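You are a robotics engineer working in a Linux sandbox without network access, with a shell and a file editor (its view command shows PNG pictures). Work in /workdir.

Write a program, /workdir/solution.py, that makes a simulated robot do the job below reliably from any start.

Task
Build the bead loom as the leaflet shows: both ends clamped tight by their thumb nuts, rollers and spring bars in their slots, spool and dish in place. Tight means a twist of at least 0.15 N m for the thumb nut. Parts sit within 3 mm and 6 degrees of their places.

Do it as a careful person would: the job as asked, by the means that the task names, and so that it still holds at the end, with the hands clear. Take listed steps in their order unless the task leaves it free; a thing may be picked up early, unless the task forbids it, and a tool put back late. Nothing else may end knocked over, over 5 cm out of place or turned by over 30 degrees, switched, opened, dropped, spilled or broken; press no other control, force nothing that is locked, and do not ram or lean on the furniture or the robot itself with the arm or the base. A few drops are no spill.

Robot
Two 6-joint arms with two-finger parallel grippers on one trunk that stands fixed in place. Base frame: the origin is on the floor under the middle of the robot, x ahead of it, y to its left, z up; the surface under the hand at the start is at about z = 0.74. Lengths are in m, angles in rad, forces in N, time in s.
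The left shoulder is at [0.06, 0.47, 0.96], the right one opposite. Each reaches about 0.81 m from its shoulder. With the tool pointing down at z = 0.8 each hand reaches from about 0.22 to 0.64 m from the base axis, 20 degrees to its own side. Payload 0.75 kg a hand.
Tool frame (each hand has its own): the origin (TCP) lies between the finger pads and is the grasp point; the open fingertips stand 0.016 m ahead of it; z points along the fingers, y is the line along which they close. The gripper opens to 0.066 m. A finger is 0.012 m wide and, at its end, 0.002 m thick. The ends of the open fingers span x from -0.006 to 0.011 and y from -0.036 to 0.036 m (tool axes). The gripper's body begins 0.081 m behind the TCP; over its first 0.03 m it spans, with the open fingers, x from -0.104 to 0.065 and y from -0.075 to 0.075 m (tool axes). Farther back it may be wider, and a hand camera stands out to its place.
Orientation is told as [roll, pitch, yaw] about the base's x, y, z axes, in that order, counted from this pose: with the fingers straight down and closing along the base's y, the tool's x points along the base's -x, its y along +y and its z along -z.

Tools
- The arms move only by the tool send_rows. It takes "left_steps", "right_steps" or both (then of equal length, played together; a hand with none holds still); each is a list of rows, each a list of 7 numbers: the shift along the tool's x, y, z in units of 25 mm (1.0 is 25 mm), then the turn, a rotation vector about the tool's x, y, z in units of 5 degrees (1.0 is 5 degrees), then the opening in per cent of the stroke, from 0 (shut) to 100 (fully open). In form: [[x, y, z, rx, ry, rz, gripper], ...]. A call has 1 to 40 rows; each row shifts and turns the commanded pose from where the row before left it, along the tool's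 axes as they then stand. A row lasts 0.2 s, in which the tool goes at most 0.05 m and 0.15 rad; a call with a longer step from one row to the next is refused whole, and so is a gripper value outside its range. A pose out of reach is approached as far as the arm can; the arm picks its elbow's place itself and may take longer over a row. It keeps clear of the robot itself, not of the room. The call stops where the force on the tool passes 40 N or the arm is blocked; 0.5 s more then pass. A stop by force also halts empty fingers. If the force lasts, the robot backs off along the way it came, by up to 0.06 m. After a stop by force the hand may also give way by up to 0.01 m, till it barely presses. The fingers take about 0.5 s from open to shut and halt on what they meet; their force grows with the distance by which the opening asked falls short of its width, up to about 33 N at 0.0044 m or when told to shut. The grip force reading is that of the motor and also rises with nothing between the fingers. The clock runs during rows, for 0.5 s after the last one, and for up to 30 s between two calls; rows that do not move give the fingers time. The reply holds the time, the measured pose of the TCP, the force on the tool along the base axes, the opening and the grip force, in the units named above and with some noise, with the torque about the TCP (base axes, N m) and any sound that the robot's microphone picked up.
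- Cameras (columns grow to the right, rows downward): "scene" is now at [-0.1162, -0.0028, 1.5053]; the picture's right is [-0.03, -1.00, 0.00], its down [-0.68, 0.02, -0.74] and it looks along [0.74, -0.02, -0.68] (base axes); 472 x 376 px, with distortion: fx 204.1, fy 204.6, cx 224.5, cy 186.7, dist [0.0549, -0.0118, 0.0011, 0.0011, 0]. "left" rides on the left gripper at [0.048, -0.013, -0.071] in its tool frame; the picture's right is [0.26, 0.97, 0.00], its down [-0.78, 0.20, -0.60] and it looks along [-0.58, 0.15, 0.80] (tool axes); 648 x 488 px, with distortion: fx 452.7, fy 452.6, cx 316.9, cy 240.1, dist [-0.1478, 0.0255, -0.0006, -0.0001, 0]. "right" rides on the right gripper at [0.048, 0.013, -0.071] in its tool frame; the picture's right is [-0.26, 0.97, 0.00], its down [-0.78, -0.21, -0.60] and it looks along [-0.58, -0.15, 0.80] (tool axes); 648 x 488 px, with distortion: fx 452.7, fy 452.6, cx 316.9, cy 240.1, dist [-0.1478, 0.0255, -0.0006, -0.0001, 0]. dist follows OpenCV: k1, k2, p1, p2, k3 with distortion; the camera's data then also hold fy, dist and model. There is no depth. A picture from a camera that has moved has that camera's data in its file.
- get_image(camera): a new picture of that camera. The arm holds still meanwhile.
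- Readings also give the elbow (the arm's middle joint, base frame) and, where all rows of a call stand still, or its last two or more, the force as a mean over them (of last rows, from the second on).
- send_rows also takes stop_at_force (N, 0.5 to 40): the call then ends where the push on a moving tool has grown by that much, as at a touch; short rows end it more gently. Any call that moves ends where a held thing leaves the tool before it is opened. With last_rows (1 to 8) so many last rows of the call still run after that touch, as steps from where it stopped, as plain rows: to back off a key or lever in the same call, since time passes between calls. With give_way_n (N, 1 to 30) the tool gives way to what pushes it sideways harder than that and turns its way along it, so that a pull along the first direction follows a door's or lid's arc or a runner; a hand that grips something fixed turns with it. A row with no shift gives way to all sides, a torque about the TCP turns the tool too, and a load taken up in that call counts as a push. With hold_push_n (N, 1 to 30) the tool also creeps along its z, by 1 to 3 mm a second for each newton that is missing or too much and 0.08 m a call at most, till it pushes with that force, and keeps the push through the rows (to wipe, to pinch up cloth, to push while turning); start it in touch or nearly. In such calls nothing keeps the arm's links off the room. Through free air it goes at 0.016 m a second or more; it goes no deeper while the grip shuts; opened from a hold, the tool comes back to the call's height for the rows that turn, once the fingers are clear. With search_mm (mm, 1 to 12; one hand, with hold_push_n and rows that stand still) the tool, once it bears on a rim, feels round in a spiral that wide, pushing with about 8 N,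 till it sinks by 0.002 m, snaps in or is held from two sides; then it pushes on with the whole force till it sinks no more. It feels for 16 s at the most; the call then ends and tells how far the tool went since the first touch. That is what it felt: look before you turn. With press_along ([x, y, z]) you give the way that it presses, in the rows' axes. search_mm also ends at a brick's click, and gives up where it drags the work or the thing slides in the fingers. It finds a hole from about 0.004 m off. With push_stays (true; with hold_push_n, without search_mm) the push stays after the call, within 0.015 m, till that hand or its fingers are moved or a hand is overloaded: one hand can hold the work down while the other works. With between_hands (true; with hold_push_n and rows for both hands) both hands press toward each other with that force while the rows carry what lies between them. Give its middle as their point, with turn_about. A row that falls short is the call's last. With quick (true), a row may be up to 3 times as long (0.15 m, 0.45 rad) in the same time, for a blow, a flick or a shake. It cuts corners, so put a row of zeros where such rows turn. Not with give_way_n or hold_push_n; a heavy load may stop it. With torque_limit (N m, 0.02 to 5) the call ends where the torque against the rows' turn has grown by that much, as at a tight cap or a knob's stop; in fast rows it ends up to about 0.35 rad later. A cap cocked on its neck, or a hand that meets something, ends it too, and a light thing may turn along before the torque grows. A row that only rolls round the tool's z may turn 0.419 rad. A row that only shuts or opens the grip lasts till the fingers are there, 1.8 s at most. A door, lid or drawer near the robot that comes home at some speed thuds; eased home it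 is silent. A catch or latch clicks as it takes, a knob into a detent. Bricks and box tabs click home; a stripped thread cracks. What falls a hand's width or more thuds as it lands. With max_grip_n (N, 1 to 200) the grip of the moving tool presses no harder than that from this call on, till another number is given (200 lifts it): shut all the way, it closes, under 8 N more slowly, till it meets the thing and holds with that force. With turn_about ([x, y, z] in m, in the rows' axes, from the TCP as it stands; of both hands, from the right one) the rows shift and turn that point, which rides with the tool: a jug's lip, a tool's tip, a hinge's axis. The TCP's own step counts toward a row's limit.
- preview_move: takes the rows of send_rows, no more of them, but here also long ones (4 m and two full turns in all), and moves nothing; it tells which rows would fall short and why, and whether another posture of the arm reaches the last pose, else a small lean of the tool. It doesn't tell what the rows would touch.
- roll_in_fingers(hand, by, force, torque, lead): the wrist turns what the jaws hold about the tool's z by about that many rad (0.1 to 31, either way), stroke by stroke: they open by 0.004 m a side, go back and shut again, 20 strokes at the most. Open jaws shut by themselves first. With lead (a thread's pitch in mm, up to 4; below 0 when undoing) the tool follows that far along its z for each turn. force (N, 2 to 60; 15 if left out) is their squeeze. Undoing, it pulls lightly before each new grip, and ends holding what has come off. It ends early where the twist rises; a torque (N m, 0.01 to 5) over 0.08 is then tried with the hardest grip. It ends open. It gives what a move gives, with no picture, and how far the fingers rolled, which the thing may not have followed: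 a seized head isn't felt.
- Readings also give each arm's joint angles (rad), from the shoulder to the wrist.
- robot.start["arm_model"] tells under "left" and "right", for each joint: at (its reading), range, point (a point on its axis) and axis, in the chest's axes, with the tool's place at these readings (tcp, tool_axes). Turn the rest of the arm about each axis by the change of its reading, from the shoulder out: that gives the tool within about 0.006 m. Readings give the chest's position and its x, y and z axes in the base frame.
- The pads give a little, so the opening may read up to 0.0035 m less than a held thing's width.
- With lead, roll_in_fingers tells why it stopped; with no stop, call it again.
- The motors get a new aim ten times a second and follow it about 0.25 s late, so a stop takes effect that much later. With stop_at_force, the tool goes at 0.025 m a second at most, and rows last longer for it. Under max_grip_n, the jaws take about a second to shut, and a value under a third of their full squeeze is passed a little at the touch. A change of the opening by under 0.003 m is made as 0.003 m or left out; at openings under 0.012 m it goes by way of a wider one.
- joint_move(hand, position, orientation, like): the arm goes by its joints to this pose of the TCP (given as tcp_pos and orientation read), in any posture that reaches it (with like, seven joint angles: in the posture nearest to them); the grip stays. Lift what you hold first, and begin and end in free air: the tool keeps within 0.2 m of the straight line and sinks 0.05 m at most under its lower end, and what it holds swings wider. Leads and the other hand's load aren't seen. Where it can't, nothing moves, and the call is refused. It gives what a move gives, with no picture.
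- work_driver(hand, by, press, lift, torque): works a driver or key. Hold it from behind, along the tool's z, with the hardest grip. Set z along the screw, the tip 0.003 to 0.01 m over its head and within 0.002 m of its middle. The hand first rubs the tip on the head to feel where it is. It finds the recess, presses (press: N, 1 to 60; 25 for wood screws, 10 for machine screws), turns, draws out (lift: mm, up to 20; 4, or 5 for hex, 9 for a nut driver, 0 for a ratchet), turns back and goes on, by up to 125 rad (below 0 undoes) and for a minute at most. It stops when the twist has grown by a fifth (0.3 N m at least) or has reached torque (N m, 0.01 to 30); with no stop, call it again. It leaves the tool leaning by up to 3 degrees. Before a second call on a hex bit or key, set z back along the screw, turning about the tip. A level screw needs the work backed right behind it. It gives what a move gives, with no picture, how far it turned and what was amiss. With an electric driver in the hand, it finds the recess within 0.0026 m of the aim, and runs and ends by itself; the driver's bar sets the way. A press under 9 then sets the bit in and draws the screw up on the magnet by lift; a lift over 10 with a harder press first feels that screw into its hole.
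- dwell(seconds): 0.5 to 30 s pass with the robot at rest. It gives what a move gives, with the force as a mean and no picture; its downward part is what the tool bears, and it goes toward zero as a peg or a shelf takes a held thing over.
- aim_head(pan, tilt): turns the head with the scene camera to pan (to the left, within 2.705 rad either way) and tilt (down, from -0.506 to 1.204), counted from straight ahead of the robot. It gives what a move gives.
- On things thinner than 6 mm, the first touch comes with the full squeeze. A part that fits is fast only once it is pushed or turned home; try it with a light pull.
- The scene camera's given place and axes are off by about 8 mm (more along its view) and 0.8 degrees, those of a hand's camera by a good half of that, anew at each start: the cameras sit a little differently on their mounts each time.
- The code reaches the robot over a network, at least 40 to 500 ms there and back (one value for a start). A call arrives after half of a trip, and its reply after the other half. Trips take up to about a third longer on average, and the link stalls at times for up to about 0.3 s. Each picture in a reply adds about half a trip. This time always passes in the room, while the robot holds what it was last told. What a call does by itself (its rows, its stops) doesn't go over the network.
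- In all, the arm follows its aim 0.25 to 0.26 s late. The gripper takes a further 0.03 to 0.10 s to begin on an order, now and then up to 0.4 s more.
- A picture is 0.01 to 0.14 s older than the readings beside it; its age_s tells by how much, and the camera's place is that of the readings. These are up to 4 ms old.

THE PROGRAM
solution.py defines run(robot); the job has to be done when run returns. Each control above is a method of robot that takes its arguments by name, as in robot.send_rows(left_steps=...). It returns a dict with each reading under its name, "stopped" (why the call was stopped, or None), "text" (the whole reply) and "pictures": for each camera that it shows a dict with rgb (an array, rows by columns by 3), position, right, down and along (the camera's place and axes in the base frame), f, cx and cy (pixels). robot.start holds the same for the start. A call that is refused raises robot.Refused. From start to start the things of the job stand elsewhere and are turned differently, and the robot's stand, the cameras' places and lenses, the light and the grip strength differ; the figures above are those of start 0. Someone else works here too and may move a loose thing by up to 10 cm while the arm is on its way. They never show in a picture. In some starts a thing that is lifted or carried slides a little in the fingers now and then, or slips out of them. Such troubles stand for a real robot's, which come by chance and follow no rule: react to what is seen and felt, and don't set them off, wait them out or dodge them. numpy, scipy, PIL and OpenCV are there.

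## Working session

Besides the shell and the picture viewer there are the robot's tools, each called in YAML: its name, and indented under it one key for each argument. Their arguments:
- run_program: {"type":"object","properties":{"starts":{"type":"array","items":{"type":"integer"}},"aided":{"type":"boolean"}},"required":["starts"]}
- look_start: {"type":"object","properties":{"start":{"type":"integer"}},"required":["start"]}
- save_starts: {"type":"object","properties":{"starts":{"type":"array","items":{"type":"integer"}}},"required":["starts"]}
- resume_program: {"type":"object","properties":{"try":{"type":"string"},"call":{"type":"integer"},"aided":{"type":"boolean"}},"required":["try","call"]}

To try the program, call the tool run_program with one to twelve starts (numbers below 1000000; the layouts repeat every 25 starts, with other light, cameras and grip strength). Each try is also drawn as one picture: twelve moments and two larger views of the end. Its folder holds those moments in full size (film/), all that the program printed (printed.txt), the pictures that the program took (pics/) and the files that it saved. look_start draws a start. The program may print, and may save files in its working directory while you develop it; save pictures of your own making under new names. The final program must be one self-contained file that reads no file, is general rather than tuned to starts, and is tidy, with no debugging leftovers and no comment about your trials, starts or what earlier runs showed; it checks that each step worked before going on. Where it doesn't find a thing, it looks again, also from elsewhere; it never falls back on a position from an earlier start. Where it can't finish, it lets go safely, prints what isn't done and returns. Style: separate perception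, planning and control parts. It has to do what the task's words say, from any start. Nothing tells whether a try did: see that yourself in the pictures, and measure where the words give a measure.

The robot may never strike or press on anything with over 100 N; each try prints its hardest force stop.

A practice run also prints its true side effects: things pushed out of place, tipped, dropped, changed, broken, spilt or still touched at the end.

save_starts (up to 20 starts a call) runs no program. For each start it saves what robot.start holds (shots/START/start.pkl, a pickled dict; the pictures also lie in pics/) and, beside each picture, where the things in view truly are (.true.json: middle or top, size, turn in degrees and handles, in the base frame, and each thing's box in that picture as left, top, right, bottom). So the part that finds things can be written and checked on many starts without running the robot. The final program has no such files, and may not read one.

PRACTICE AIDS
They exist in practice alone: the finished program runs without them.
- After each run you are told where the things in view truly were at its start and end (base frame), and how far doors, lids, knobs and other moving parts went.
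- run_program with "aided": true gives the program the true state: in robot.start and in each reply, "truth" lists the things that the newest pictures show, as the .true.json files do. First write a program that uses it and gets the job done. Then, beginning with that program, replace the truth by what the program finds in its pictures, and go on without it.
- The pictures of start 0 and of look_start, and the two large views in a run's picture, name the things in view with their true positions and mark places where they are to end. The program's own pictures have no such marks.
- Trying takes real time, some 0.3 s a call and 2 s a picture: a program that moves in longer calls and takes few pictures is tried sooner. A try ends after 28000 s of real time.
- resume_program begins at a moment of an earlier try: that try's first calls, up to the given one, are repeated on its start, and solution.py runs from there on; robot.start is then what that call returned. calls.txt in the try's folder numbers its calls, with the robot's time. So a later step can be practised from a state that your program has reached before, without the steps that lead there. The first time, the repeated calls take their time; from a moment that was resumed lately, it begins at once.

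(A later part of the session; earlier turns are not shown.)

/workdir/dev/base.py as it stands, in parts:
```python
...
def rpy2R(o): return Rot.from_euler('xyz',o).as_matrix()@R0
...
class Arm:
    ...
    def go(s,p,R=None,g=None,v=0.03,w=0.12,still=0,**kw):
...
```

View /tmp/m.png

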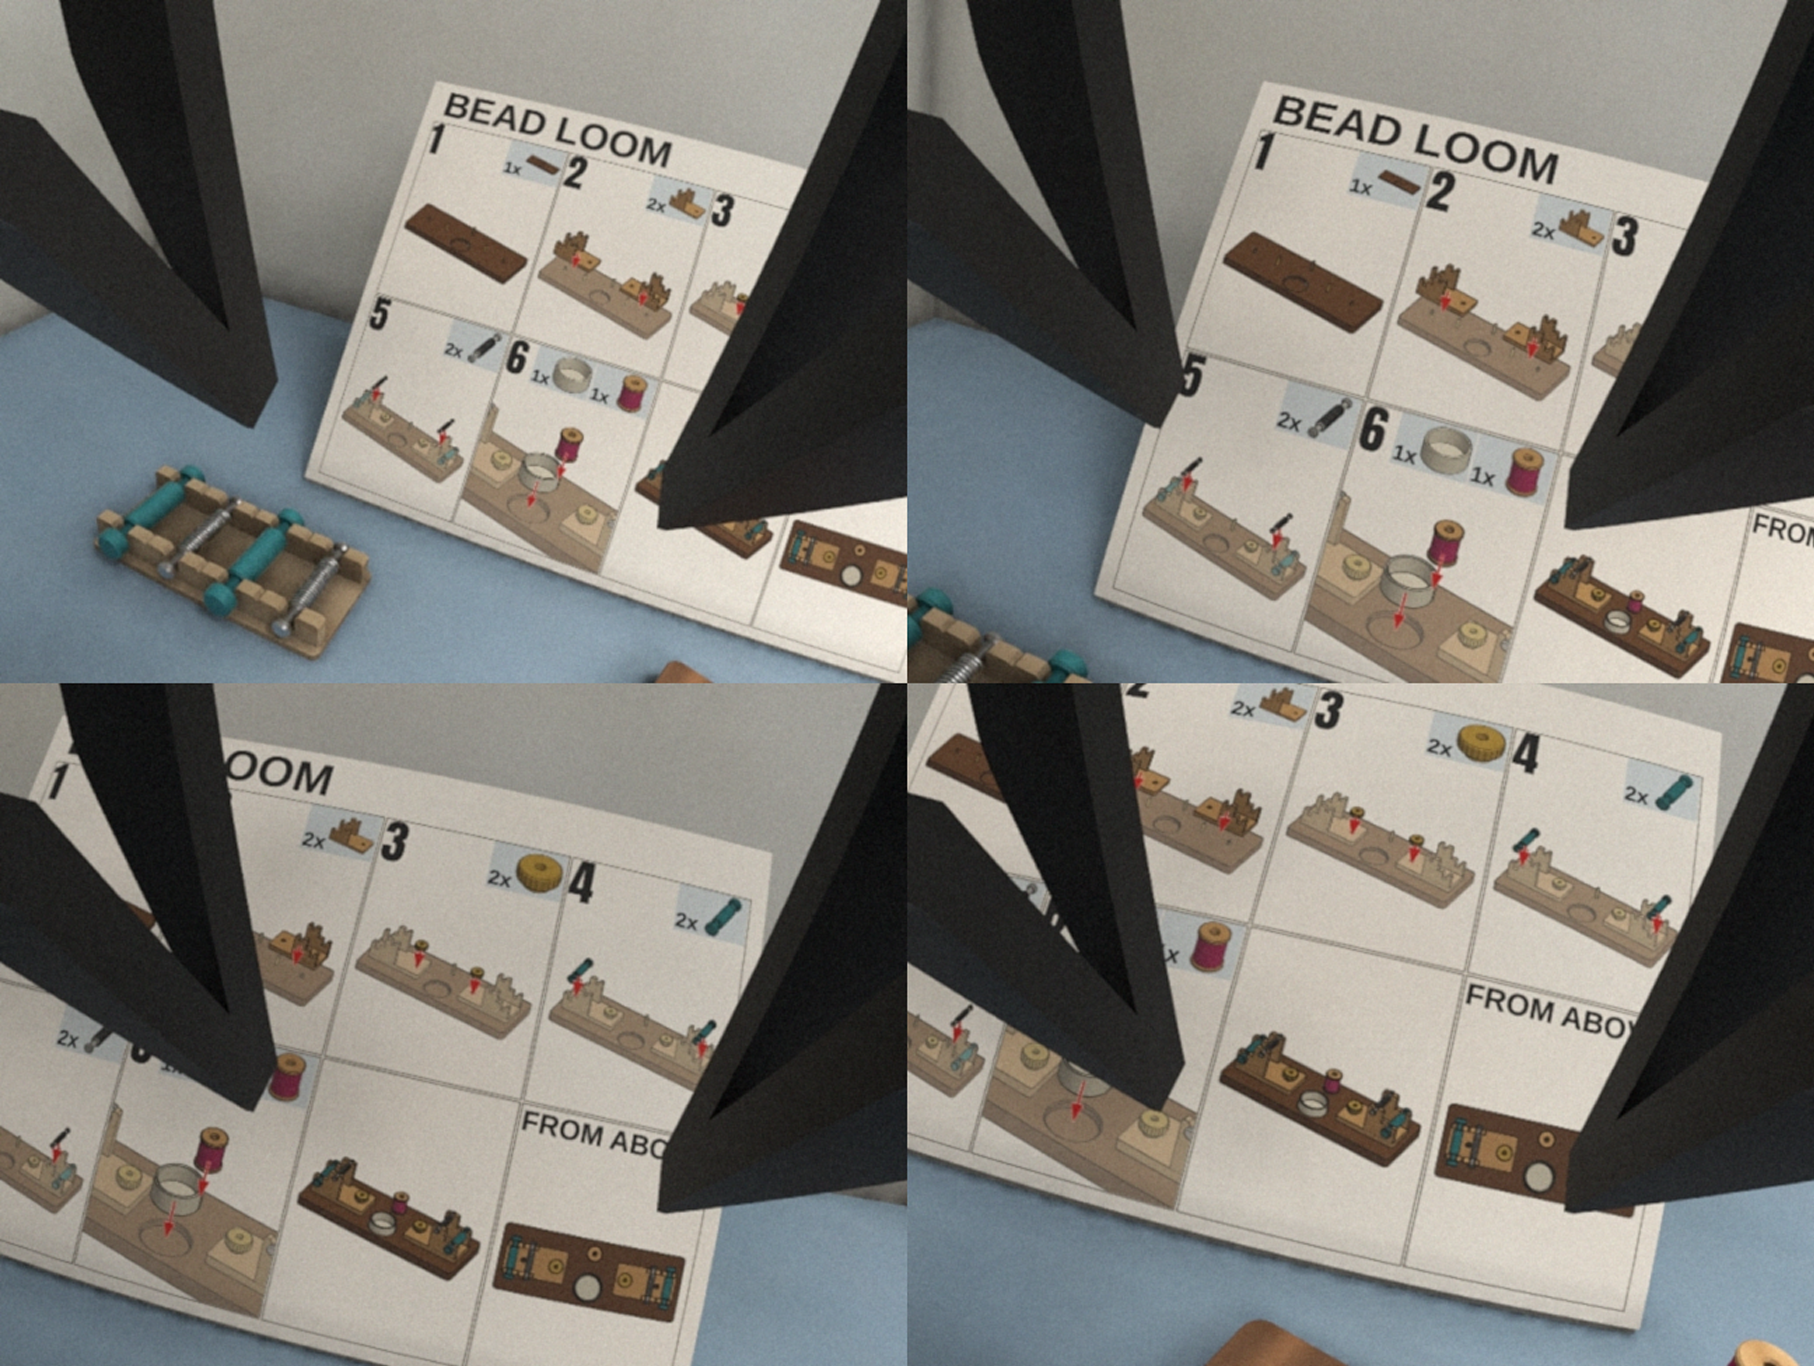

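```bash
cd /workdir && cat > dev/kin.py <<'EOF'
import numpy as np
from scipy.spatial.transform import Rotation as Rot
J6=[0,1,3,4,5,6]
class Kin:
    def __init__(s,m,chest=(0,0,0.96)):
        s.at=np.array(m['at'])[J6];s.rng=np.array(m['range'])[J6]
        s.pt=np.array(m['point'])[J6]+chest;s.ax=np.array(m['axis'])[J6];s.ax/=np.linalg.norm(s.ax,axis=1)[:,None]
        s.p0=np.array(m['tcp'])+chest;u,_,v=np.linalg.svd(np.array(m['tool_axes']).T);s.R0=u@v
    def fk(s,q,jac=False):
        R=np.eye(3);t=np.zeros(3);A=[];P=[]
        for i in range(6):
            A.append(R@s.ax[i]);P.append(R@s.pt[i]+t)
            Ri=Rot.from_rotvec(s.ax[i]*(q[i]-s.at[i])).as_matrix()
            t=t+R@(s.pt[i]-Ri@s.pt[i]);R=R@Ri
        p=R@s.p0+t
        if jac:
            A=np.array(A);P=np.array(P)
            return p,R@s.R0,np.vstack([np.cross(A,p-P).T,A.T])
        return p,R@s.R0
    def ik(s,p,R,q):
        q=np.array(q,float)
        for it in range(60):
            pc,Rc,J=s.fk(q,True)
            e=np.r_[p-pc,Rot.from_matrix(R@Rc.T).as_rotvec()]
            if np.abs(e).max()<1e-6: return q,True
            d=np.linalg.solve(J.T@J+1e-5*np.eye(6),J.T@e)
            q=np.clip(q+d*min(1,0.4/np.abs(d).max()),s.rng[:,0],s.rng[:,1])
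        return q,False
EOF
python3 - <<'EOF'
import sys;sys.path.insert(0,'dev')
from kin import *;from base import *
np.set_printoptions(precision=4,suppress=True,linewidth=150)
for s in (0,1,2,3):
  d=pickle.load(open(f'shots/{s}/start.pkl','rb'))
  for h in ('left','right'):
    k=Kin(d['arm_model'][h])
    p,R,J=k.fk(np.zeros(6),True);print(h,p,R.ravel(),J[3:].T.ravel())
    pp=d['pictures'][h]
    p,R=k.p0,k.R0
    print('  cam',R.T@(pp['position']-p),(R.T@np.array([pp['right'],pp['down'],pp['along']]).T).T.ravel())
d=pickle.load(open(f'shots/2/start.pkl','rb'));k=Kin(d['arm_model']['left'])
print(k.fk([0.668, 0.578, 1.424, -0.489, 0.702, 0.873])[0],[0.5507, 0.1598, 0.8862])
print(k.fk([0.848, 0.918,  0.522, -0.37, 1.225, 0.689])[0],[0.5484, 0.0184, 0.9688])
log=pickle.load(open('runs/004_start2/log.pkl','rb'))
print(log[0]['truth'][:2],log[0]['taken'],{k:v for k,v in log[0]['pictures']['left'].items() if k!='rgb'})
EOF
```

```text
left [0.1195 0.4699 1.7597] [ 1.      0.0006 -0.0008 -0.0006  1.     -0.0001  0.0008  0.0001  1.    ] [ 0.      0.     -1.     -0.0001  1.      0.     -0.0001  1.      0.      0.      0.     -1.     -0.0001  1.      0.0001  0.      0.0001 -1.    ]
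  cam [ 0.0482 -0.0125 -0.0701] [ 0.2556  0.9668  0.001  -0.7759  0.2057 -0.5963 -0.5767  0.1516  0.8027]
right [ 0.1194 -0.4701  1.7597] [ 1.     -0.0008 -0.0007  0.0008  1.     -0.      0.0007  0.      1.    ] [ 0.      0.      1.     -0.      1.      0.     -0.      1.      0.      0.      0.      1.     -0.      1.      0.      0.     -0.0001  1.    ]
  cam [ 0.0484  0.0134 -0.0718] [-0.2565  0.9666  0.0009 -0.7757 -0.2054 -0.5967 -0.5765 -0.1538  0.8025]
left [0.1194 0.4699 1.7597] [ 1.      0.0008 -0.001  -0.0008  1.     -0.      0.001   0.      1.    ] [ 0.      0.     -1.      0.      1.      0.      0.      1.      0.      0.0001  0.     -1.     -0.      1.     -0.      0.0002  0.     -1.    ]
  cam [ 0.048  -0.013  -0.0703] [ 0.254   0.9672 -0.0002 -0.7763  0.2038 -0.5966 -0.5771  0.1517  0.8025]
right [ 0.1194 -0.47    1.7598] [ 1.     -0.0006 -0.0008  0.0006  1.      0.0001  0.0008 -0.0001  1.    ] [ 0.      0.      1.      0.      1.      0.      0.      1.      0.      0.     -0.      1.      0.0001  1.     -0.      0.      0.      1.    ]
  cam [ 0.0483  0.0121 -0.0719] [-0.2577  0.9662 -0.0003 -0.7753 -0.2069 -0.5967 -0.5767 -0.1536  0.8025]
left [0.1195 0.4701 1.7598] [ 1.      0.0009 -0.0008 -0.0009  1.      0.      0.0008 -0.      1.    ] [ 0.      0.     -1.      0.0001  1.      0.      0.0001  1.      0.     -0.      0.     -1.      0.0001  1.     -0.      0.     -0.     -1.    ]
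  cam [ 0.0479 -0.0127 -0.0705] [ 0.2565  0.9665 -0.0002 -0.7768  0.2061 -0.5951 -0.5752  0.1528  0.8036]
right [ 0.1195 -0.4699  1.7597] [ 1.     -0.001  -0.0009  0.001   1.     -0.      0.0009  0.      1.    ] [ 0.      0.      1.     -0.      1.      0.     -0.      1.      0.     -0.      0.      1.     -0.0001  1.     -0.     -0.0001 -0.      1.    ]
  cam [ 0.0479  0.013  -0.0717] [-0.256   0.9666  0.0006 -0.7768 -0.2053 -0.5953 -0.5754 -0.1528  0.8034]
left [0.1195 0.47   1.7596] [ 1.      0.0007 -0.0009 -0.0007  1.     -0.      0.0009  0.      1.    ] [ 0.      0.     -1.      0.      1.      0.      0.      1.      0.     -0.     -0.     -1.     -0.0001  1.     -0.      0.0001  0.     -1.    ]
  cam [ 0.0483 -0.0131 -0.0703] [ 0.2559  0.9666  0.0022 -0.7747  0.2064 -0.5975 -0.5781  0.1512  0.8017]
right [ 0.1194 -0.47    1.7598] [ 1.     -0.0008 -0.001   0.0008  1.     -0.0001  0.001   0.      1.    ] [ 0.      0.      1.     -0.      1.      0.     -0.      1.     -0.     -0.0001 -0.0001  1.     -0.0001  1.      0.     -0.0002 -0.0001  1.    ]
  cam [ 0.0485  0.0126 -0.0718] [-0.2562  0.9665  0.0013 -0.7747 -0.2046 -0.5984 -0.578  -0.1543  0.8013]
[0.5508 0.16   0.8861] [0.5507, 0.1598, 0.8862]
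[0.5488 0.0186 0.9691] [0.5484, 0.0184, 0.9688]
[{'name': 'bead loom board', 'centre': [0.452, 0.047, 0.763], 'size': [0.336, 0.12, 0.046], 'yaw': -22.0, 'tilt': 0, 'foot_top_z': [0.74, 0.786]}, {'name': 'bead loom end', 'centre': [0.375, 0.254, 0.771], 'size': [0.112, 0.058, 0.063], 'yaw': -34.0, 'tilt': 0, 'foot_top_z': [0.74, 0.803]}]  {'position': array([0.375 , 0.1371, 1.0406]), 'right': array([-0.2292,  0.965 , -0.1273]), 'down': array([0.3947, 0.2117, 0.894 ]), 'along': array([ 0.8898,  0.1547, -0.4294]), 'f': 452.7, 'cx': 316.9, 'cy': 240.1, 'fy': 452.6, 'dist': array([-0.1478,  0.0255, -0.0006, -0.0001,  0.    ]), 'model': 'radial', 'age_s': 0.067}
```

```bash
cd /workdir && cat > dev/e2.py <<'EOF'
def run(robot):
    A={h:Arm(robot,h) for h in('left','right')}
    K={h:Kin(robot.start['arm_model'][h]) for h in A}
    log=[]
    def look(h,tgt,d,yaw,pitch,tag):
        a=A[h]
        sh=np.array([0.06,0.47 if h=='left' else -0.47])
        az=np.arctan2(tgt[1]-sh[1],tgt[0]-sh[0])
        R=rpy2R([0,pitch,az+yaw])
        cam=np.array([0.048,-0.013 if h=='left' else 0.013,-0.071]);al=np.array([-0.58,0.15 if h=='left' else -0.15,0.8])
        p=np.array(tgt)-R@(cam+al*d)
        q0=np.array(a.r[h+'_joint angles'])[J6]
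        q,ok=K[h].ik(p,R,q0)
        if not ok or p[2]<0.81: print('skip',tag,p,ok);return
        a.go(p,R,v=0.025,w=0.1,still=2)
        r=robot.get_image(camera=h);log.append(dict(tag=tag,h=h,pic=r['pictures'][h],read={k:v for k,v in a.r.items() if k not in('pictures',)},cmd=(p,R)))
    E=[0.406,0.262,0.77]
    for yaw,pitch,d in[(0,0.5,0.17),(0,0,0.18),(0.9,0,0.18),(1.6,0.2,0.18),(0.5,-0.4,0.24),(-0.3,-0.4,0.24),(-0.9,0,0.18),(-1.6,0.1,0.18),(-2.3,0.3,0.18)]:
        look('left',E,d,yaw,pitch,'end')
    A['left'].go([0.42,0.26,0.92],rpy2R([0,0,-0.5]))
    for yaw,pitch,d in[(0,0.4,0.17),(0,0,0.19),(-0.8,0,0.19),(0.4,-0.3,0.22)]:
        look('left',[0.615,0.285,0.755],d,yaw,pitch,'rack')
    for t,yaw,pitch,d in[([0.467,0.02,0.756],0,0,0.33),([0.467,0.02,0.756],0,0,0.2),([0.467,0.02,0.756],0,-0.3,0.25),([0.40,-0.01,0.756],0,0,0.2),([0.54,0.06,0.756],0,0,0.2),([0.467,0.02,0.756],0.7,0,0.3),([0.467,0.02,0.756],-0.7,0,0.3)]:
        look('left',t,d,yaw,pitch,'board')
    A['left'].go([0.35,0.3,1.0],rpy2R([0,0,-0.5]))
    A['right'].go([0.4,-0.4,0.95],rpy2R([0,0,0.5]))
    for t,yaw,pitch,d,tag in[([0.473,-0.201,0.747],0,0.3,0.16,'nut'),([0.54,-0.196,0.747],0,-0.3,0.23,'nut'),([0.685,-0.156,0.757],0,-0.2,0.2,'spool'),([0.737,-0.216,0.751],0,-0.2,0.21,'dish')]:
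        look('right',t,d,yaw,pitch,tag)
    pickle.dump(log,open('log.pkl','wb'))
EOF
cat dev/base.py dev/kin.py dev/e2.py > solution.py
```

```text
(no output)
```

run_program:
  starts: [3]

```text
start 3: the program ran to its end; ended at 81 s after 49 calls; force stops 0; side effects: none; picture: runs/005_start3/film.png
truly, at the start (base frame, m): bead loom board middle [0.467, 0.02, 0.763], turned 28.0 degrees; bead loom end middle [0.406, 0.262, 0.771], turned 76.0 degrees; warp roller middle [0.623, 0.341, 0.756], turned -99.0 degrees; spring bar middle [0.618, 0.304, 0.755], turned -99.0 degrees; bead loom end middle [0.364, -0.212, 0.771], turned -53.0 degrees; warp roller middle [0.612, 0.266, 0.756], turned -99.0 degrees; spring bar middle [0.606, 0.229, 0.755], turned -99.0 degrees; bead dish middle [0.737, -0.216, 0.751], turned 179.0 degrees; warp spool middle [0.685, -0.156, 0.757], turned 172.0 degrees; thumb nut middle [0.473, -0.201, 0.747], turned 145.0 degrees; thumb nut middle [0.54, -0.196, 0.747], turned -143.0 degrees; loom peg middle [0.469, -0.788, 0.776], turned -90.0 degrees; loom peg middle [0.469, -0.832, 0.776], turned -90.0 degrees; loom peg middle [0.513, -0.788, 0.776], turned -90.0 degrees; loom peg middle [0.513, -0.832, 0.776], turned -90.0 degrees; loom peg middle [0.557, -0.788, 0.776], turned -90.0 degrees
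truly, at the end (base frame, m): bead loom board middle [0.467, 0.02, 0.763], turned 28.0 degrees; bead loom end middle [0.406, 0.262, 0.771], turned 76.0 degrees; warp roller middle [0.623, 0.341, 0.756], turned -99.0 degrees; spring bar middle [0.618, 0.304, 0.755], turned -99.0 degrees; bead loom end middle [0.364, -0.212, 0.771], turned -53.0 degrees; warp roller middle [0.612, 0.266, 0.756], turned -99.0 degrees; spring bar middle [0.606, 0.229, 0.755], turned -99.0 degrees; bead dish middle [0.737, -0.216, 0.751], turned 179.0 degrees; warp spool middle [0.685, -0.156, 0.757], turned 172.0 degrees; thumb nut middle [0.473, -0.201, 0.747], turned 145.0 degrees; thumb nut middle [0.54, -0.196, 0.747], turned -143.0 degrees; yarn cone middle [0.85, -0.48, 0.811], turned -90.0 degrees; roller rest middle [0.614, 0.284, 0.752], turned -99.0 degrees; bead loom leaflet middle [0.814, 0.114, 0.873], turned -92.0 degrees; yarn cone middle [0.865, -0.605, 0.811], turned -90.0 degrees
.003, -0.284, -0.831] f=[5.8, -7.5, -4.2] m=[0.12, 0.19, 0.01] w=0.0659 gf=0.0 q=[0.894, 0.419, 0.0, 1.77, -0.033, 0.67, 0.086] stop=None []
go left [0.3468 0.0357 0.845 ] [ 0.     0.    -0.954] -> t=53.7 p=[0.3489, 0.0364, 0.8474] o=[0.007, -0.002, -0.947] f=[-7.1, 9.1, 0.4] m=[-0.13, -0.22, -0.02] w=0.0659 gf=0.1 q=[0.986, 0.702, 0.0, 1.222, -0.007, 1.216, 0.038] stop=None []
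go left [0.4773 0.0912 0.845 ] [ 0.     0.    -0.707] -> t=56.4 p=[0.4777, 0.0909, 0.8464] o=[0.0, 0.0, -0.703] f=[4.7, -3.8, 2.7] m=[0.2, 0.07, 0.01] w=0.0659 gf=0.0 q=[0.737, 0.885, 0.0, 0.88, 0.0, 1.379, 0.033] stop=None []
go left [0.3378 0.0053 0.925 ] [ 0.     0.    -0.136] -> t=59.5 p=[0.338, 0.006, 0.9092] o=[0.024, 0.016, -0.142] f=[0.3, -0.8, -5.1] m=[-0.2, -0.03, -0.03] w=0.0659 gf=0.2 q=[1.033, 0.75, 0.0, 0.92, -0.003, 1.499, 0.89] stop=None []
go left [0.4306 0.1448 0.925 ] [ 0.     0.    -1.536] -> t=63.7 p=[0.4303, 0.1429, 0.9157] o=[-0.014, 0.012, -1.531] f=[10.4, -9.3, -0.3] m=[0.15, 0.16, -0.01] w=0.0659 gf=0.1 q=[0.724, 0.545, 0.0, 1.264, 0.0, 1.353, -0.806] stop=None []
go left [0.35 0.3  1.  ] [ 0.   0.  -0.5] -> t=66.7 p=[0.3507, 0.2963, 0.998] o=[-0.004, 0.0, -0.503] f=[7.3, -3.0, -0.7] m=[-0.14, -0.2, 0.01] w=0.0659 gf=0.1 q=[0.538, -0.045, 0.0, 1.834, 0.003, 1.353, 0.033] stop=None []
go right [ 0.4  -0.4   0.95] [0.  0.  0.5] -> t=69.8 p=[0.3965, -0.4015, 0.9487] o=[-0.009, 0.016, 0.502] f=[-7.0, -1.9, 0.2] m=[-0.02, 0.27, -0.04] w=0.0659 gf=0.1 q=[0.208, 0.024, 0.0, 1.922, -0.014, 1.208, -0.29] stop=None []
go right [ 0.4452 -0.2059  0.8147] [0.    0.3   0.577] -> t=72.9 p=[0.4454, -0.2122, 0.8104] o=[-0.017, 0.309, 0.574] f=[-6.2, -4.1, 1.9] m=[0.05, -0.05, 0.0] w=0.0659 gf=0.0 q=[0.595, 0.784, 0.0, 1.236, -0.012, 1.433, 0.021] stop=None []
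go right [ 0.4295 -0.2343  0.8297] [ 0.    -0.3    0.519] -> t=75.8 p=[0.4277, -0.238, 0.818] o=[-0.016, -0.27, 0.529] f=[6.8, 5.7, -3.8] m=[-0.11, 0.2, -0.05] w=0.0659 gf=0.0 q=[0.576, 0.374, 0.0, 1.96, -0.056, 0.541, 0.093] stop=None []
go right [ 0.602  -0.1787  0.8307] [ 0.    -0.2    0.466] -> t=78.8 p=[0.6008, -0.1822, 0.8231] o=[-0.018, -0.188, 0.471] f=[-15.7, -8.2, 0.1] m=[0.04, -0.28, 0.01] w=0.0659 gf=0.1 q=[0.497, 0.972, 0.0, 0.801, -0.024, 1.182, 0.033] stop=None []
go right [ 0.6447 -0.2309  0.8314] [ 0.    -0.2    0.359] -> t=80.9 p=[0.6459, -0.2351, 0.824] o=[-0.014, -0.183, 0.361] f=[-18.4, -8.1, -0.5] m=[0.08, -0.24, 0.0] w=0.0659 gf=0.0 q=[0.387, 1.117, 0.0, 0.511, -0.019, 1.332, 0.028] stop=None []
```

```bash
cd /workdir/runs; ls; cd 005*; grep skip printed.txt; ls pics | wc -l
```

```text
002_start1
004_start2
005_start3
skip rack [0.59084637 0.27987505 0.83457353] False
52
```

```bash
cd /workdir; cat > dev/mont.py <<'EOF'
import cv2,numpy as np
def montage(ims,cols,path='/tmp/m.png',scale=1.0,rgb=True,labels=None):
    ims=[np.ascontiguousarray(i[...,::-1] if rgb else i) for i in ims]
    if scale!=1: ims=[cv2.resize(i,None,fx=scale,fy=scale,interpolation=cv2.INTER_CUBIC if scale>1 else cv2.INTER_AREA) for i in ims]
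    if labels:
        for i,l in zip(ims,labels): cv2.putText(i,str(l),(4,16),0,0.5,(0,0,0),3);cv2.putText(i,str(l),(4,16),0,0.5,(0,255,255),1)
    while len(ims)%cols: ims.append(np.zeros_like(ims[0]))
    cv2.imwrite(path,np.vstack([np.hstack(ims[i:i+cols]) for i in range(0,len(ims),cols)]))
EOF
python3 - <<'EOF'
import sys;sys.path.insert(0,'dev')
from mont import *;import pickle
log=pickle.load(open('runs/005_start3/log.pkl','rb'))
print([(i,l['tag']) for i,l in enumerate(log)])
montage([l['pic']['rgb'][60:420,130:530] for l in log[:9]],3,scale=1.5,labels=list(range(9)))
montage([l['pic']['rgb'] for l in log[9:15]]+[l['pic']['rgb'] for l in log[19:22]],3,'/tmp/m2.png',labels=[9,10,11,12,13,14,19,20,21])
EOF
```

```text
[(0, 'end'), (1, 'end'), (2, 'end'), (3, 'end'), (4, 'end'), (5, 'end'), (6, 'end'), (7, 'end'), (8, 'end'), (9, 'rack'), (10, 'rack'), (11, 'rack'), (12, 'board'), (13, 'board'), (14, 'board'), (15, 'board'), (16, 'board'), (17, 'board'), (18, 'board'), (19, 'nut'), (20, 'nut'), (21, 'spool'), (22, 'dish')]
```

View /tmp/m.png

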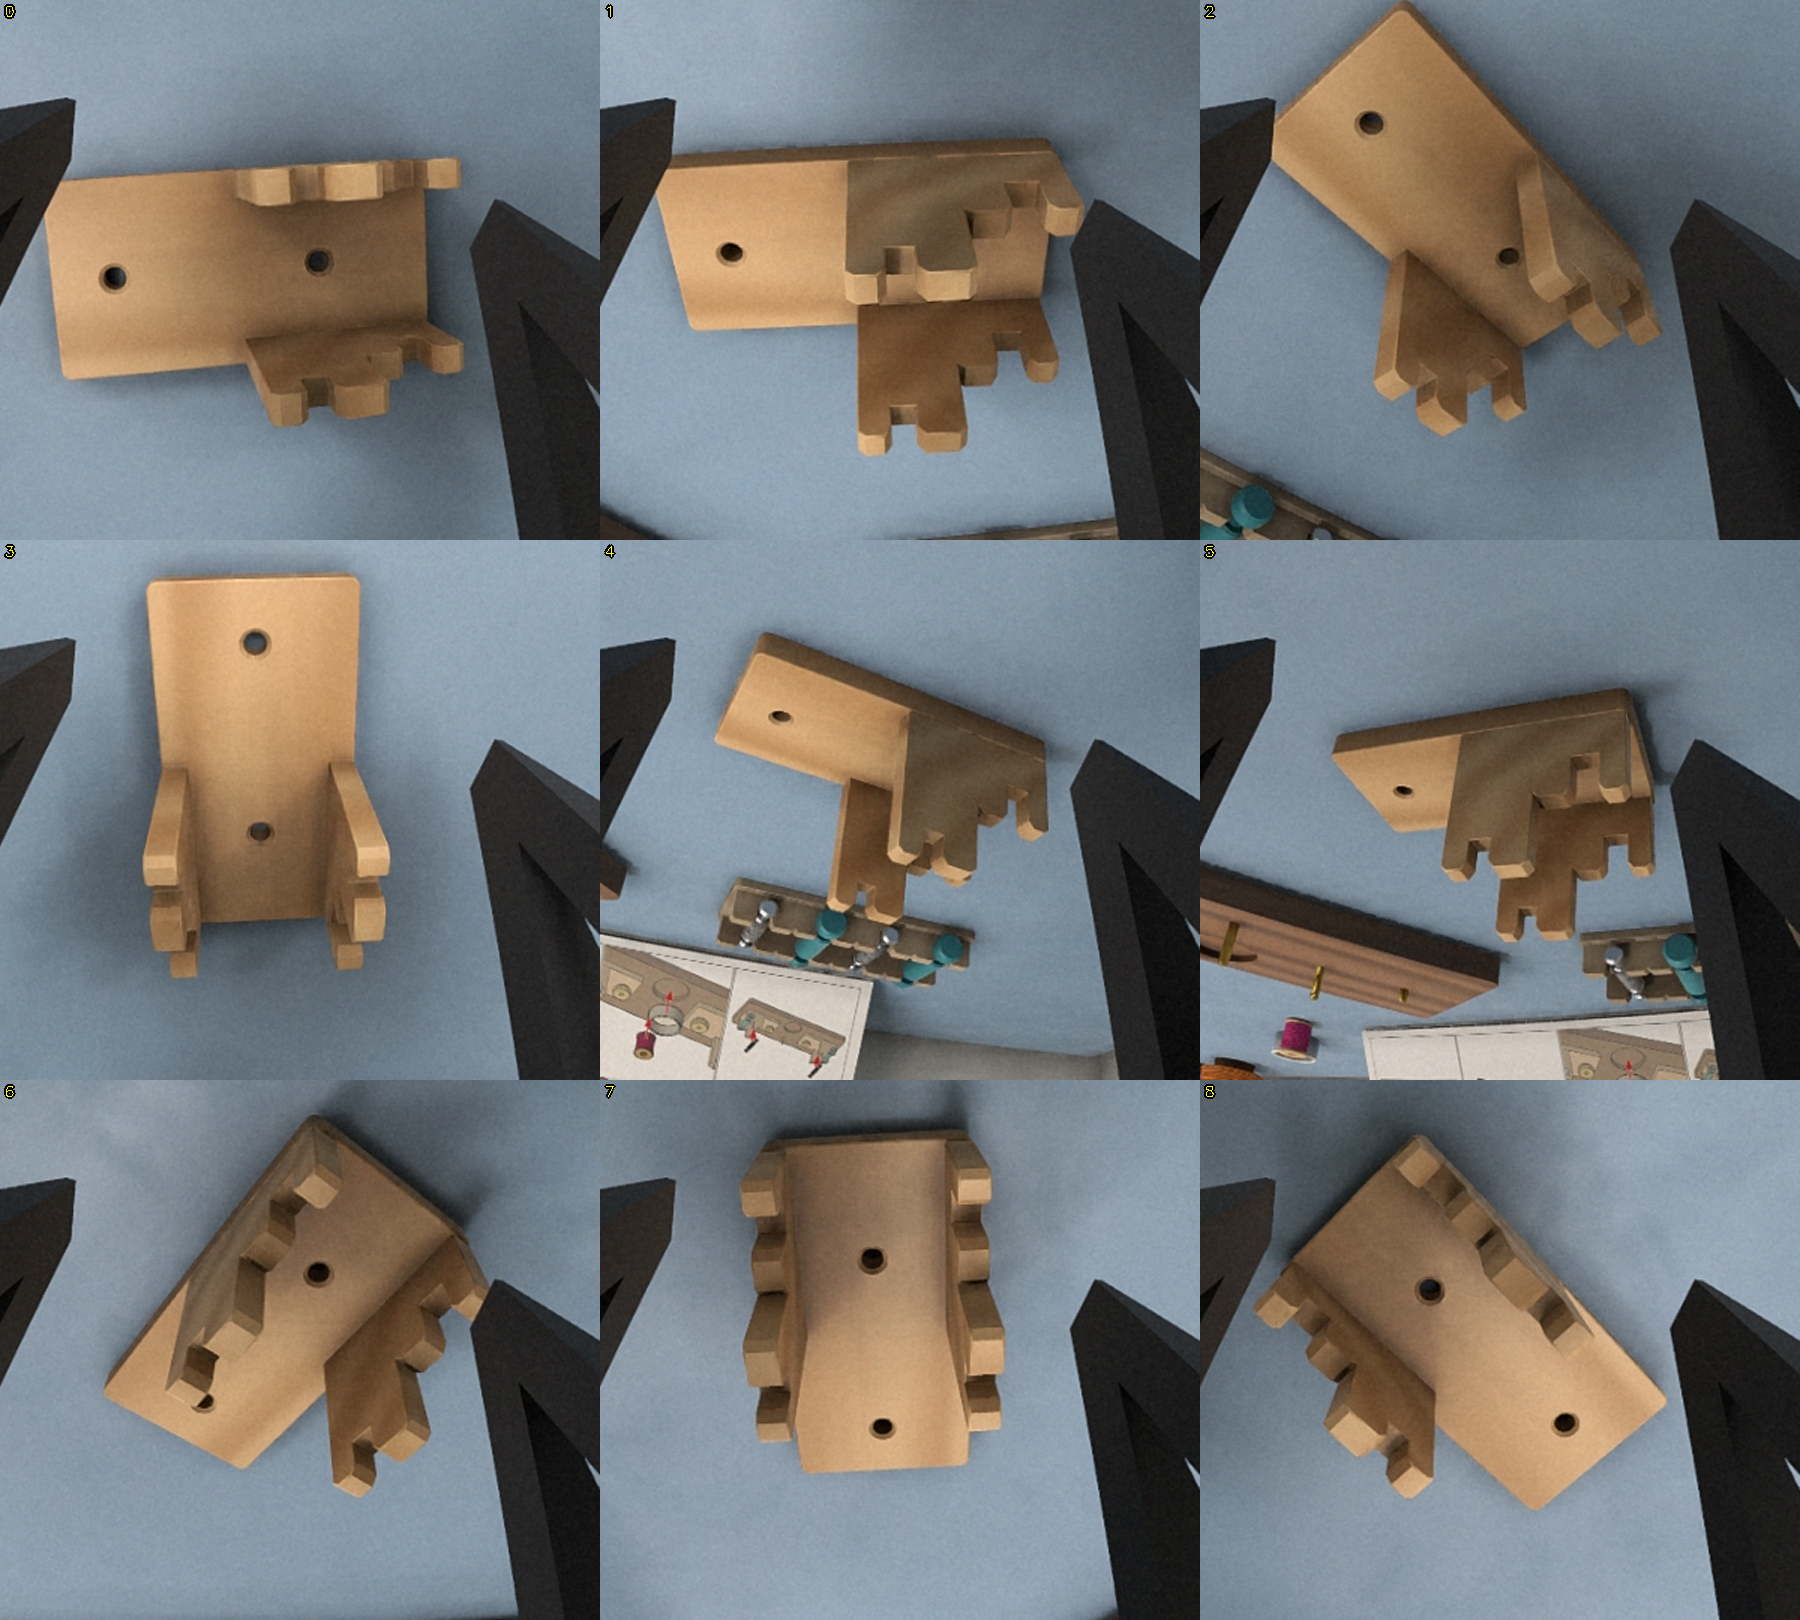

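View /tmp/m2.png

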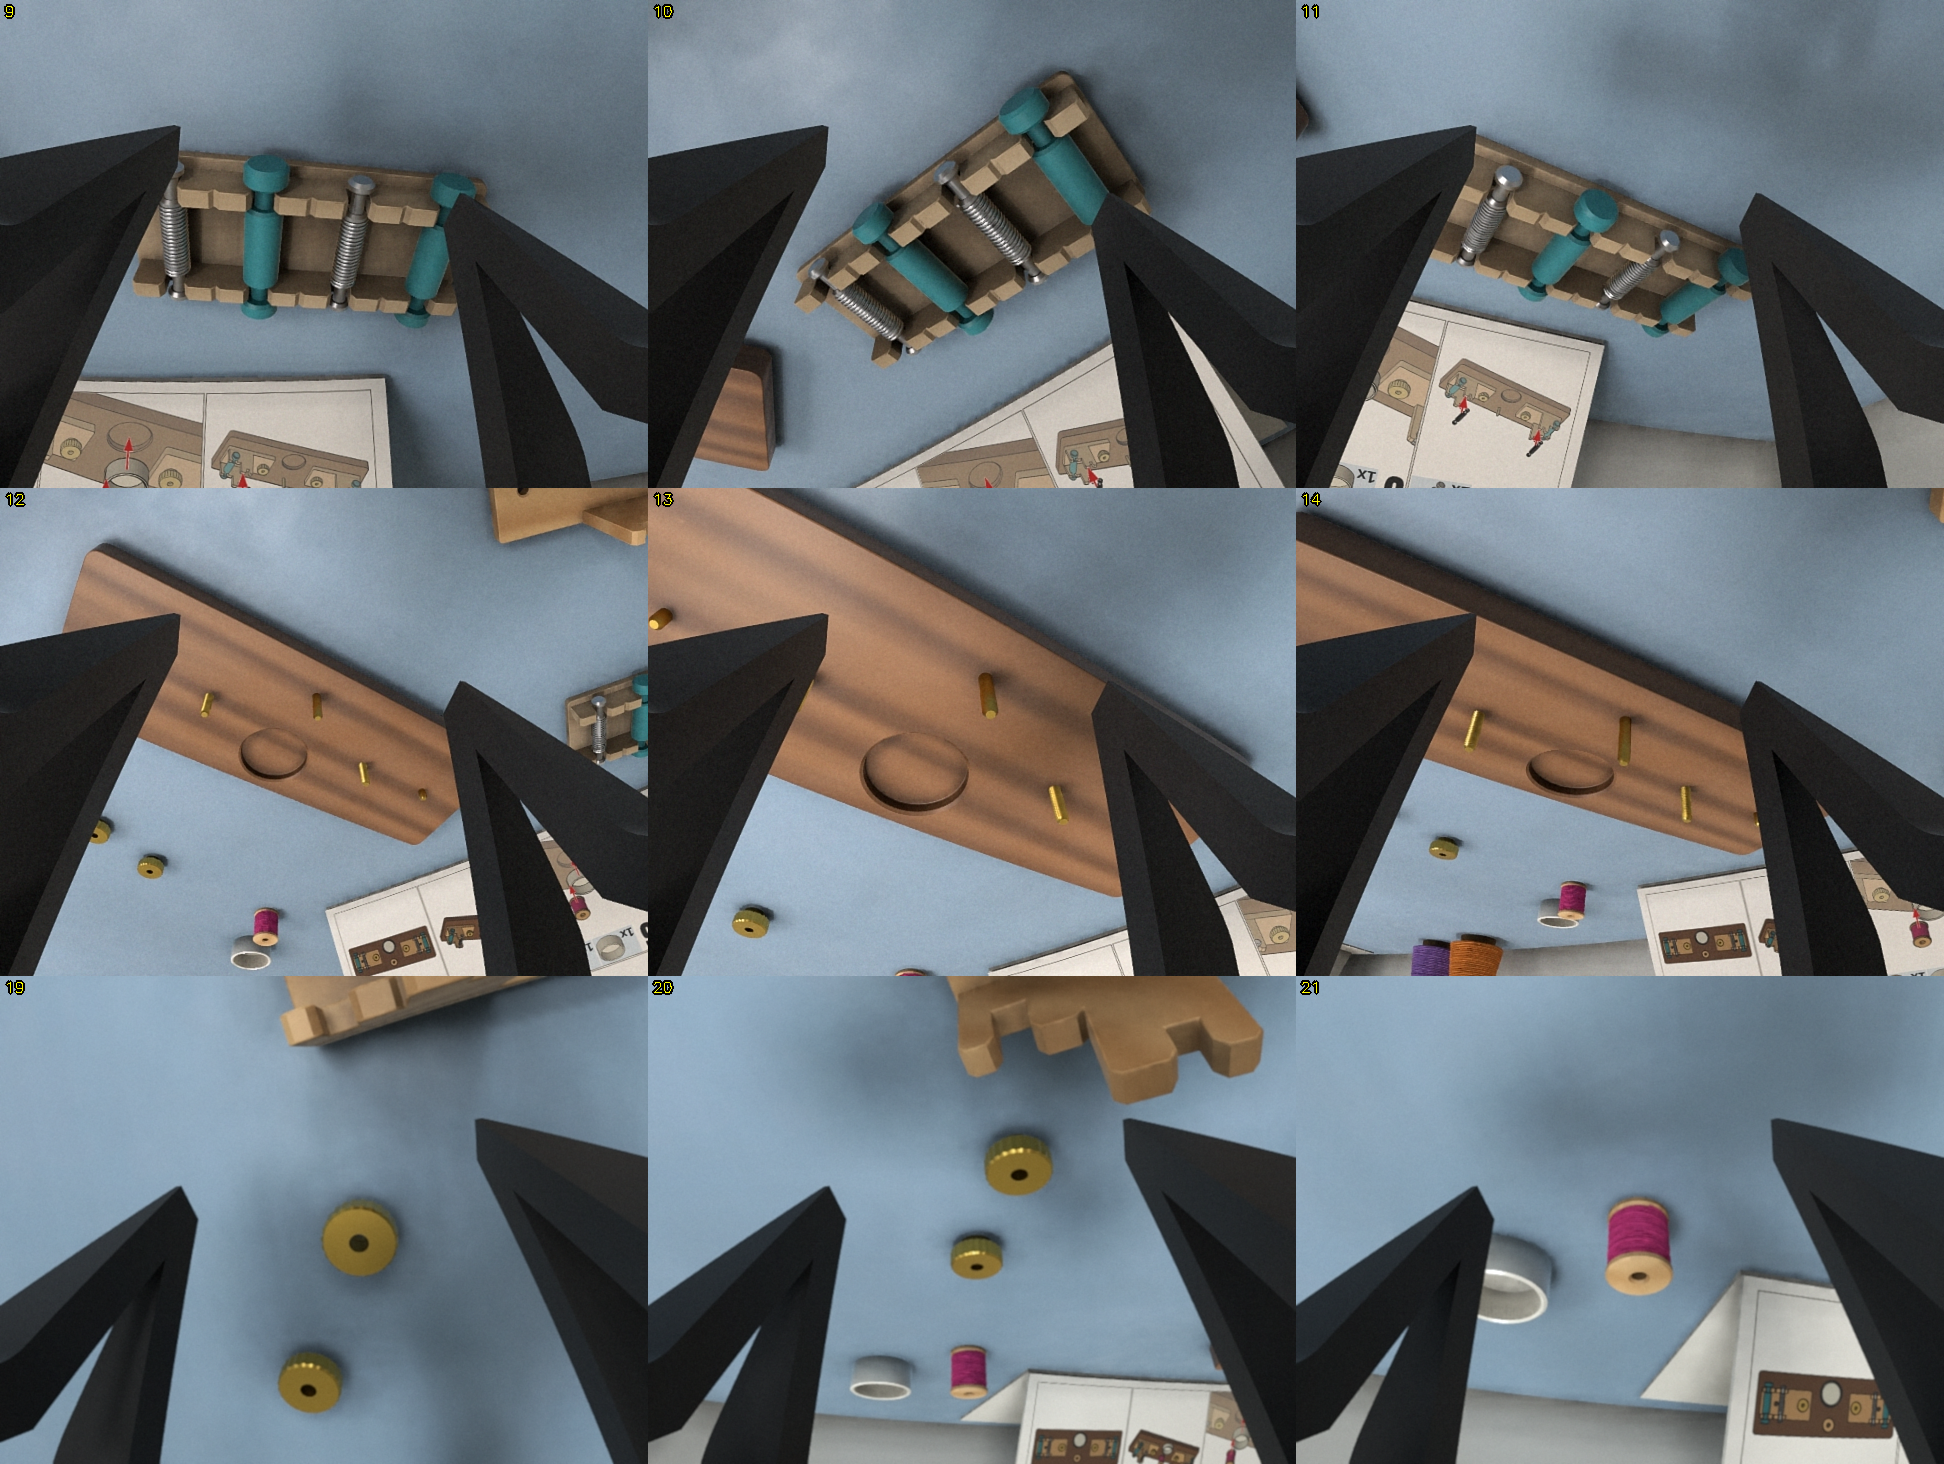

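```bash
cd /workdir; python3 - <<'EOF'
import sys;sys.path.insert(0,'dev')
from mont import *;import pickle
from scipy.optimize import least_squares
from scipy.spatial.transform import Rotation as Rot
np.set_printoptions(precision=4,suppress=True,linewidth=150)
log=pickle.load(open('runs/005_start3/log.pkl','rb'))
# hand-picked points (montage px): foot top corners A(-,+) B(-,-) C(+,-) D(+,+), holes, cheek corners
def px(i,u,v): return np.array([(u-600*(i%3)+.5)/1.5-.5+130,(v-540*(i//3)+.5)/1.5-.5+60])
obs={0:dict(H1=(113,277),H2=(318,261),B=(63,381),K_=(247,339)),
1:dict(H1=(731,252),B=(692,331),K=(848,161),K_=(859,307),T=(845,272),T_=(858,432),Db=(1048,138)),
2:dict(H1=(1371,123),H2=(1509,256),A=(1408,8),B=(1270,143),K_=(1409,251),K=(1537,152)),
3:dict(H1=(255,642),H2=(260,831),A=(360,577),B=(146,580),K_=(188,769),K=(355,762)),
5:dict(H1=(1403,791),B=(1396,832),A=(1331,758),K=(1461,735),T=(1442,866),Ab=(1336,735),Db=(1626,687),D=(1628,709)),
7:dict(H1=(882,1426),H2=(873,1260),A=(802,1473),B=(969,1466)),
8:dict(H1=(1564,1422),H2=(1430,1290),A=(1536,1511),B=(1668,1401),K=(1435,1394)),}
def pts(P):
    tf,h1,h2,x0,tc,H=P
    return dict(H1=(h1,0,tf),H2=(h2,0,tf),A=(-.056,.029,tf),B=(-.056,-.029,tf),Ab=(-.056,.029,0),Db=(.056,.029,0),D=(.056,.029,tf),K=(x0,.029,tf),K_=(x0,-.029+tc,tf),T=(x0,.029,H),T_=(x0,-.029+tc,H))
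del obs[8]['K']
Ro=Rot.from_euler('z',76,degrees=True).as_matrix();to=np.array([0.406,0.262,0.74])
def cam(i):
    p=log[i]['pic'];Rc=np.array([p['right'],p['down'],p['along']]);return Rot.from_matrix(Rc@Ro).as_rotvec(),Rc@(to-p['position'])
p=log[0]['pic'];K=np.array([[p['f'],0,p['cx']],[0,p['fy'],p['cy']],[0,0,1]]);D=p['dist']
x0=np.r_[[.008,-.038,.024,0,.008,.061],np.concatenate([np.r_[cam(i)] for i in obs])]
def res(x):
    M=pts(x[:6]);o=[]
    for k,i in enumerate(obs):
        X=np.array([M[n] for n in obs[i]],float);c=x[6+6*k:12+6*k]
        o.append((cv2.projectPoints(X,c[:3],c[3:],K,D)[0][:,0]-np.array([px(i,*v) for v in obs[i].values()])).ravel())
        o.append((c[:3]-x0[6+6*k:9+6*k])*10)
    return np.concatenate(o)
r=least_squares(res,x0);print(r.x[:6],np.abs(r.fun).max())
poses={}
for k,i in enumerate(obs):
    c=r.x[6+6*k:12+6*k];poses[i]=c;c0=x0[6+6*k:12+6*k]
    print(i,np.degrees((Rot.from_rotvec(c[:3])*Rot.from_rotvec(c0[:3]).inv()).as_rotvec()),(c[3:]-c0[3:])*1000)
def ortho(i,y):
    xs=np.arange(-.01,.065,.0001);zs=np.arange(.07,-.005,-.0001);X,Z=np.meshgrid(xs,zs)
    uv=cv2.projectPoints(np.c_[X.ravel(),np.full(X.size,y),Z.ravel()],poses[i][:3],poses[i][3:],K,D)[0].reshape(*X.shape,2).astype(np.float32)
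    im=cv2.remap(log[i]['pic']['rgb'],uv[...,0],uv[...,1],cv2.INTER_CUBIC);im=np.clip(im*1.5,0,255).astype(np.uint8)
    for k in range(0,750,50):
        im[k,::4]=255;im[::4,k]=255
        cv2.putText(im,str(k//10-10),(k+2,745),0,.4,(255,255,0));cv2.putText(im,str(70-k//10),(2,k-2),0,.4,(255,255,0))
    return im
montage([ortho(1,-.029+r.x[4]),ortho(5,.029)],2)
EOF
```

```text
[ 0.0101 -0.0387  0.0205 -0.0017  0.0073  0.0619] 3.181215388481178
0 [-0.5544 -2.2163 -0.0297] [-9.8401 -0.8208  5.0909]
1 [-0.5051 -1.6543 -0.6076] [-7.3135  1.0552  9.4841]
2 [-4.8624  1.1209  0.2034] [-4.173  -4.9381 12.4444]
3 [-0.2037 -0.9857 -0.0634] [-2.9608 -5.6254  4.6614]
5 [-1.0885 -0.0788 -0.1106] [ 1.2167  5.9791 10.7964]
7 [-4.3419  1.1903  1.397 ] [-0.1067  4.9675 12.3884]
8 [-3.2184  7.7431  1.6638] [ 2.1383  3.4942 16.3129]
```

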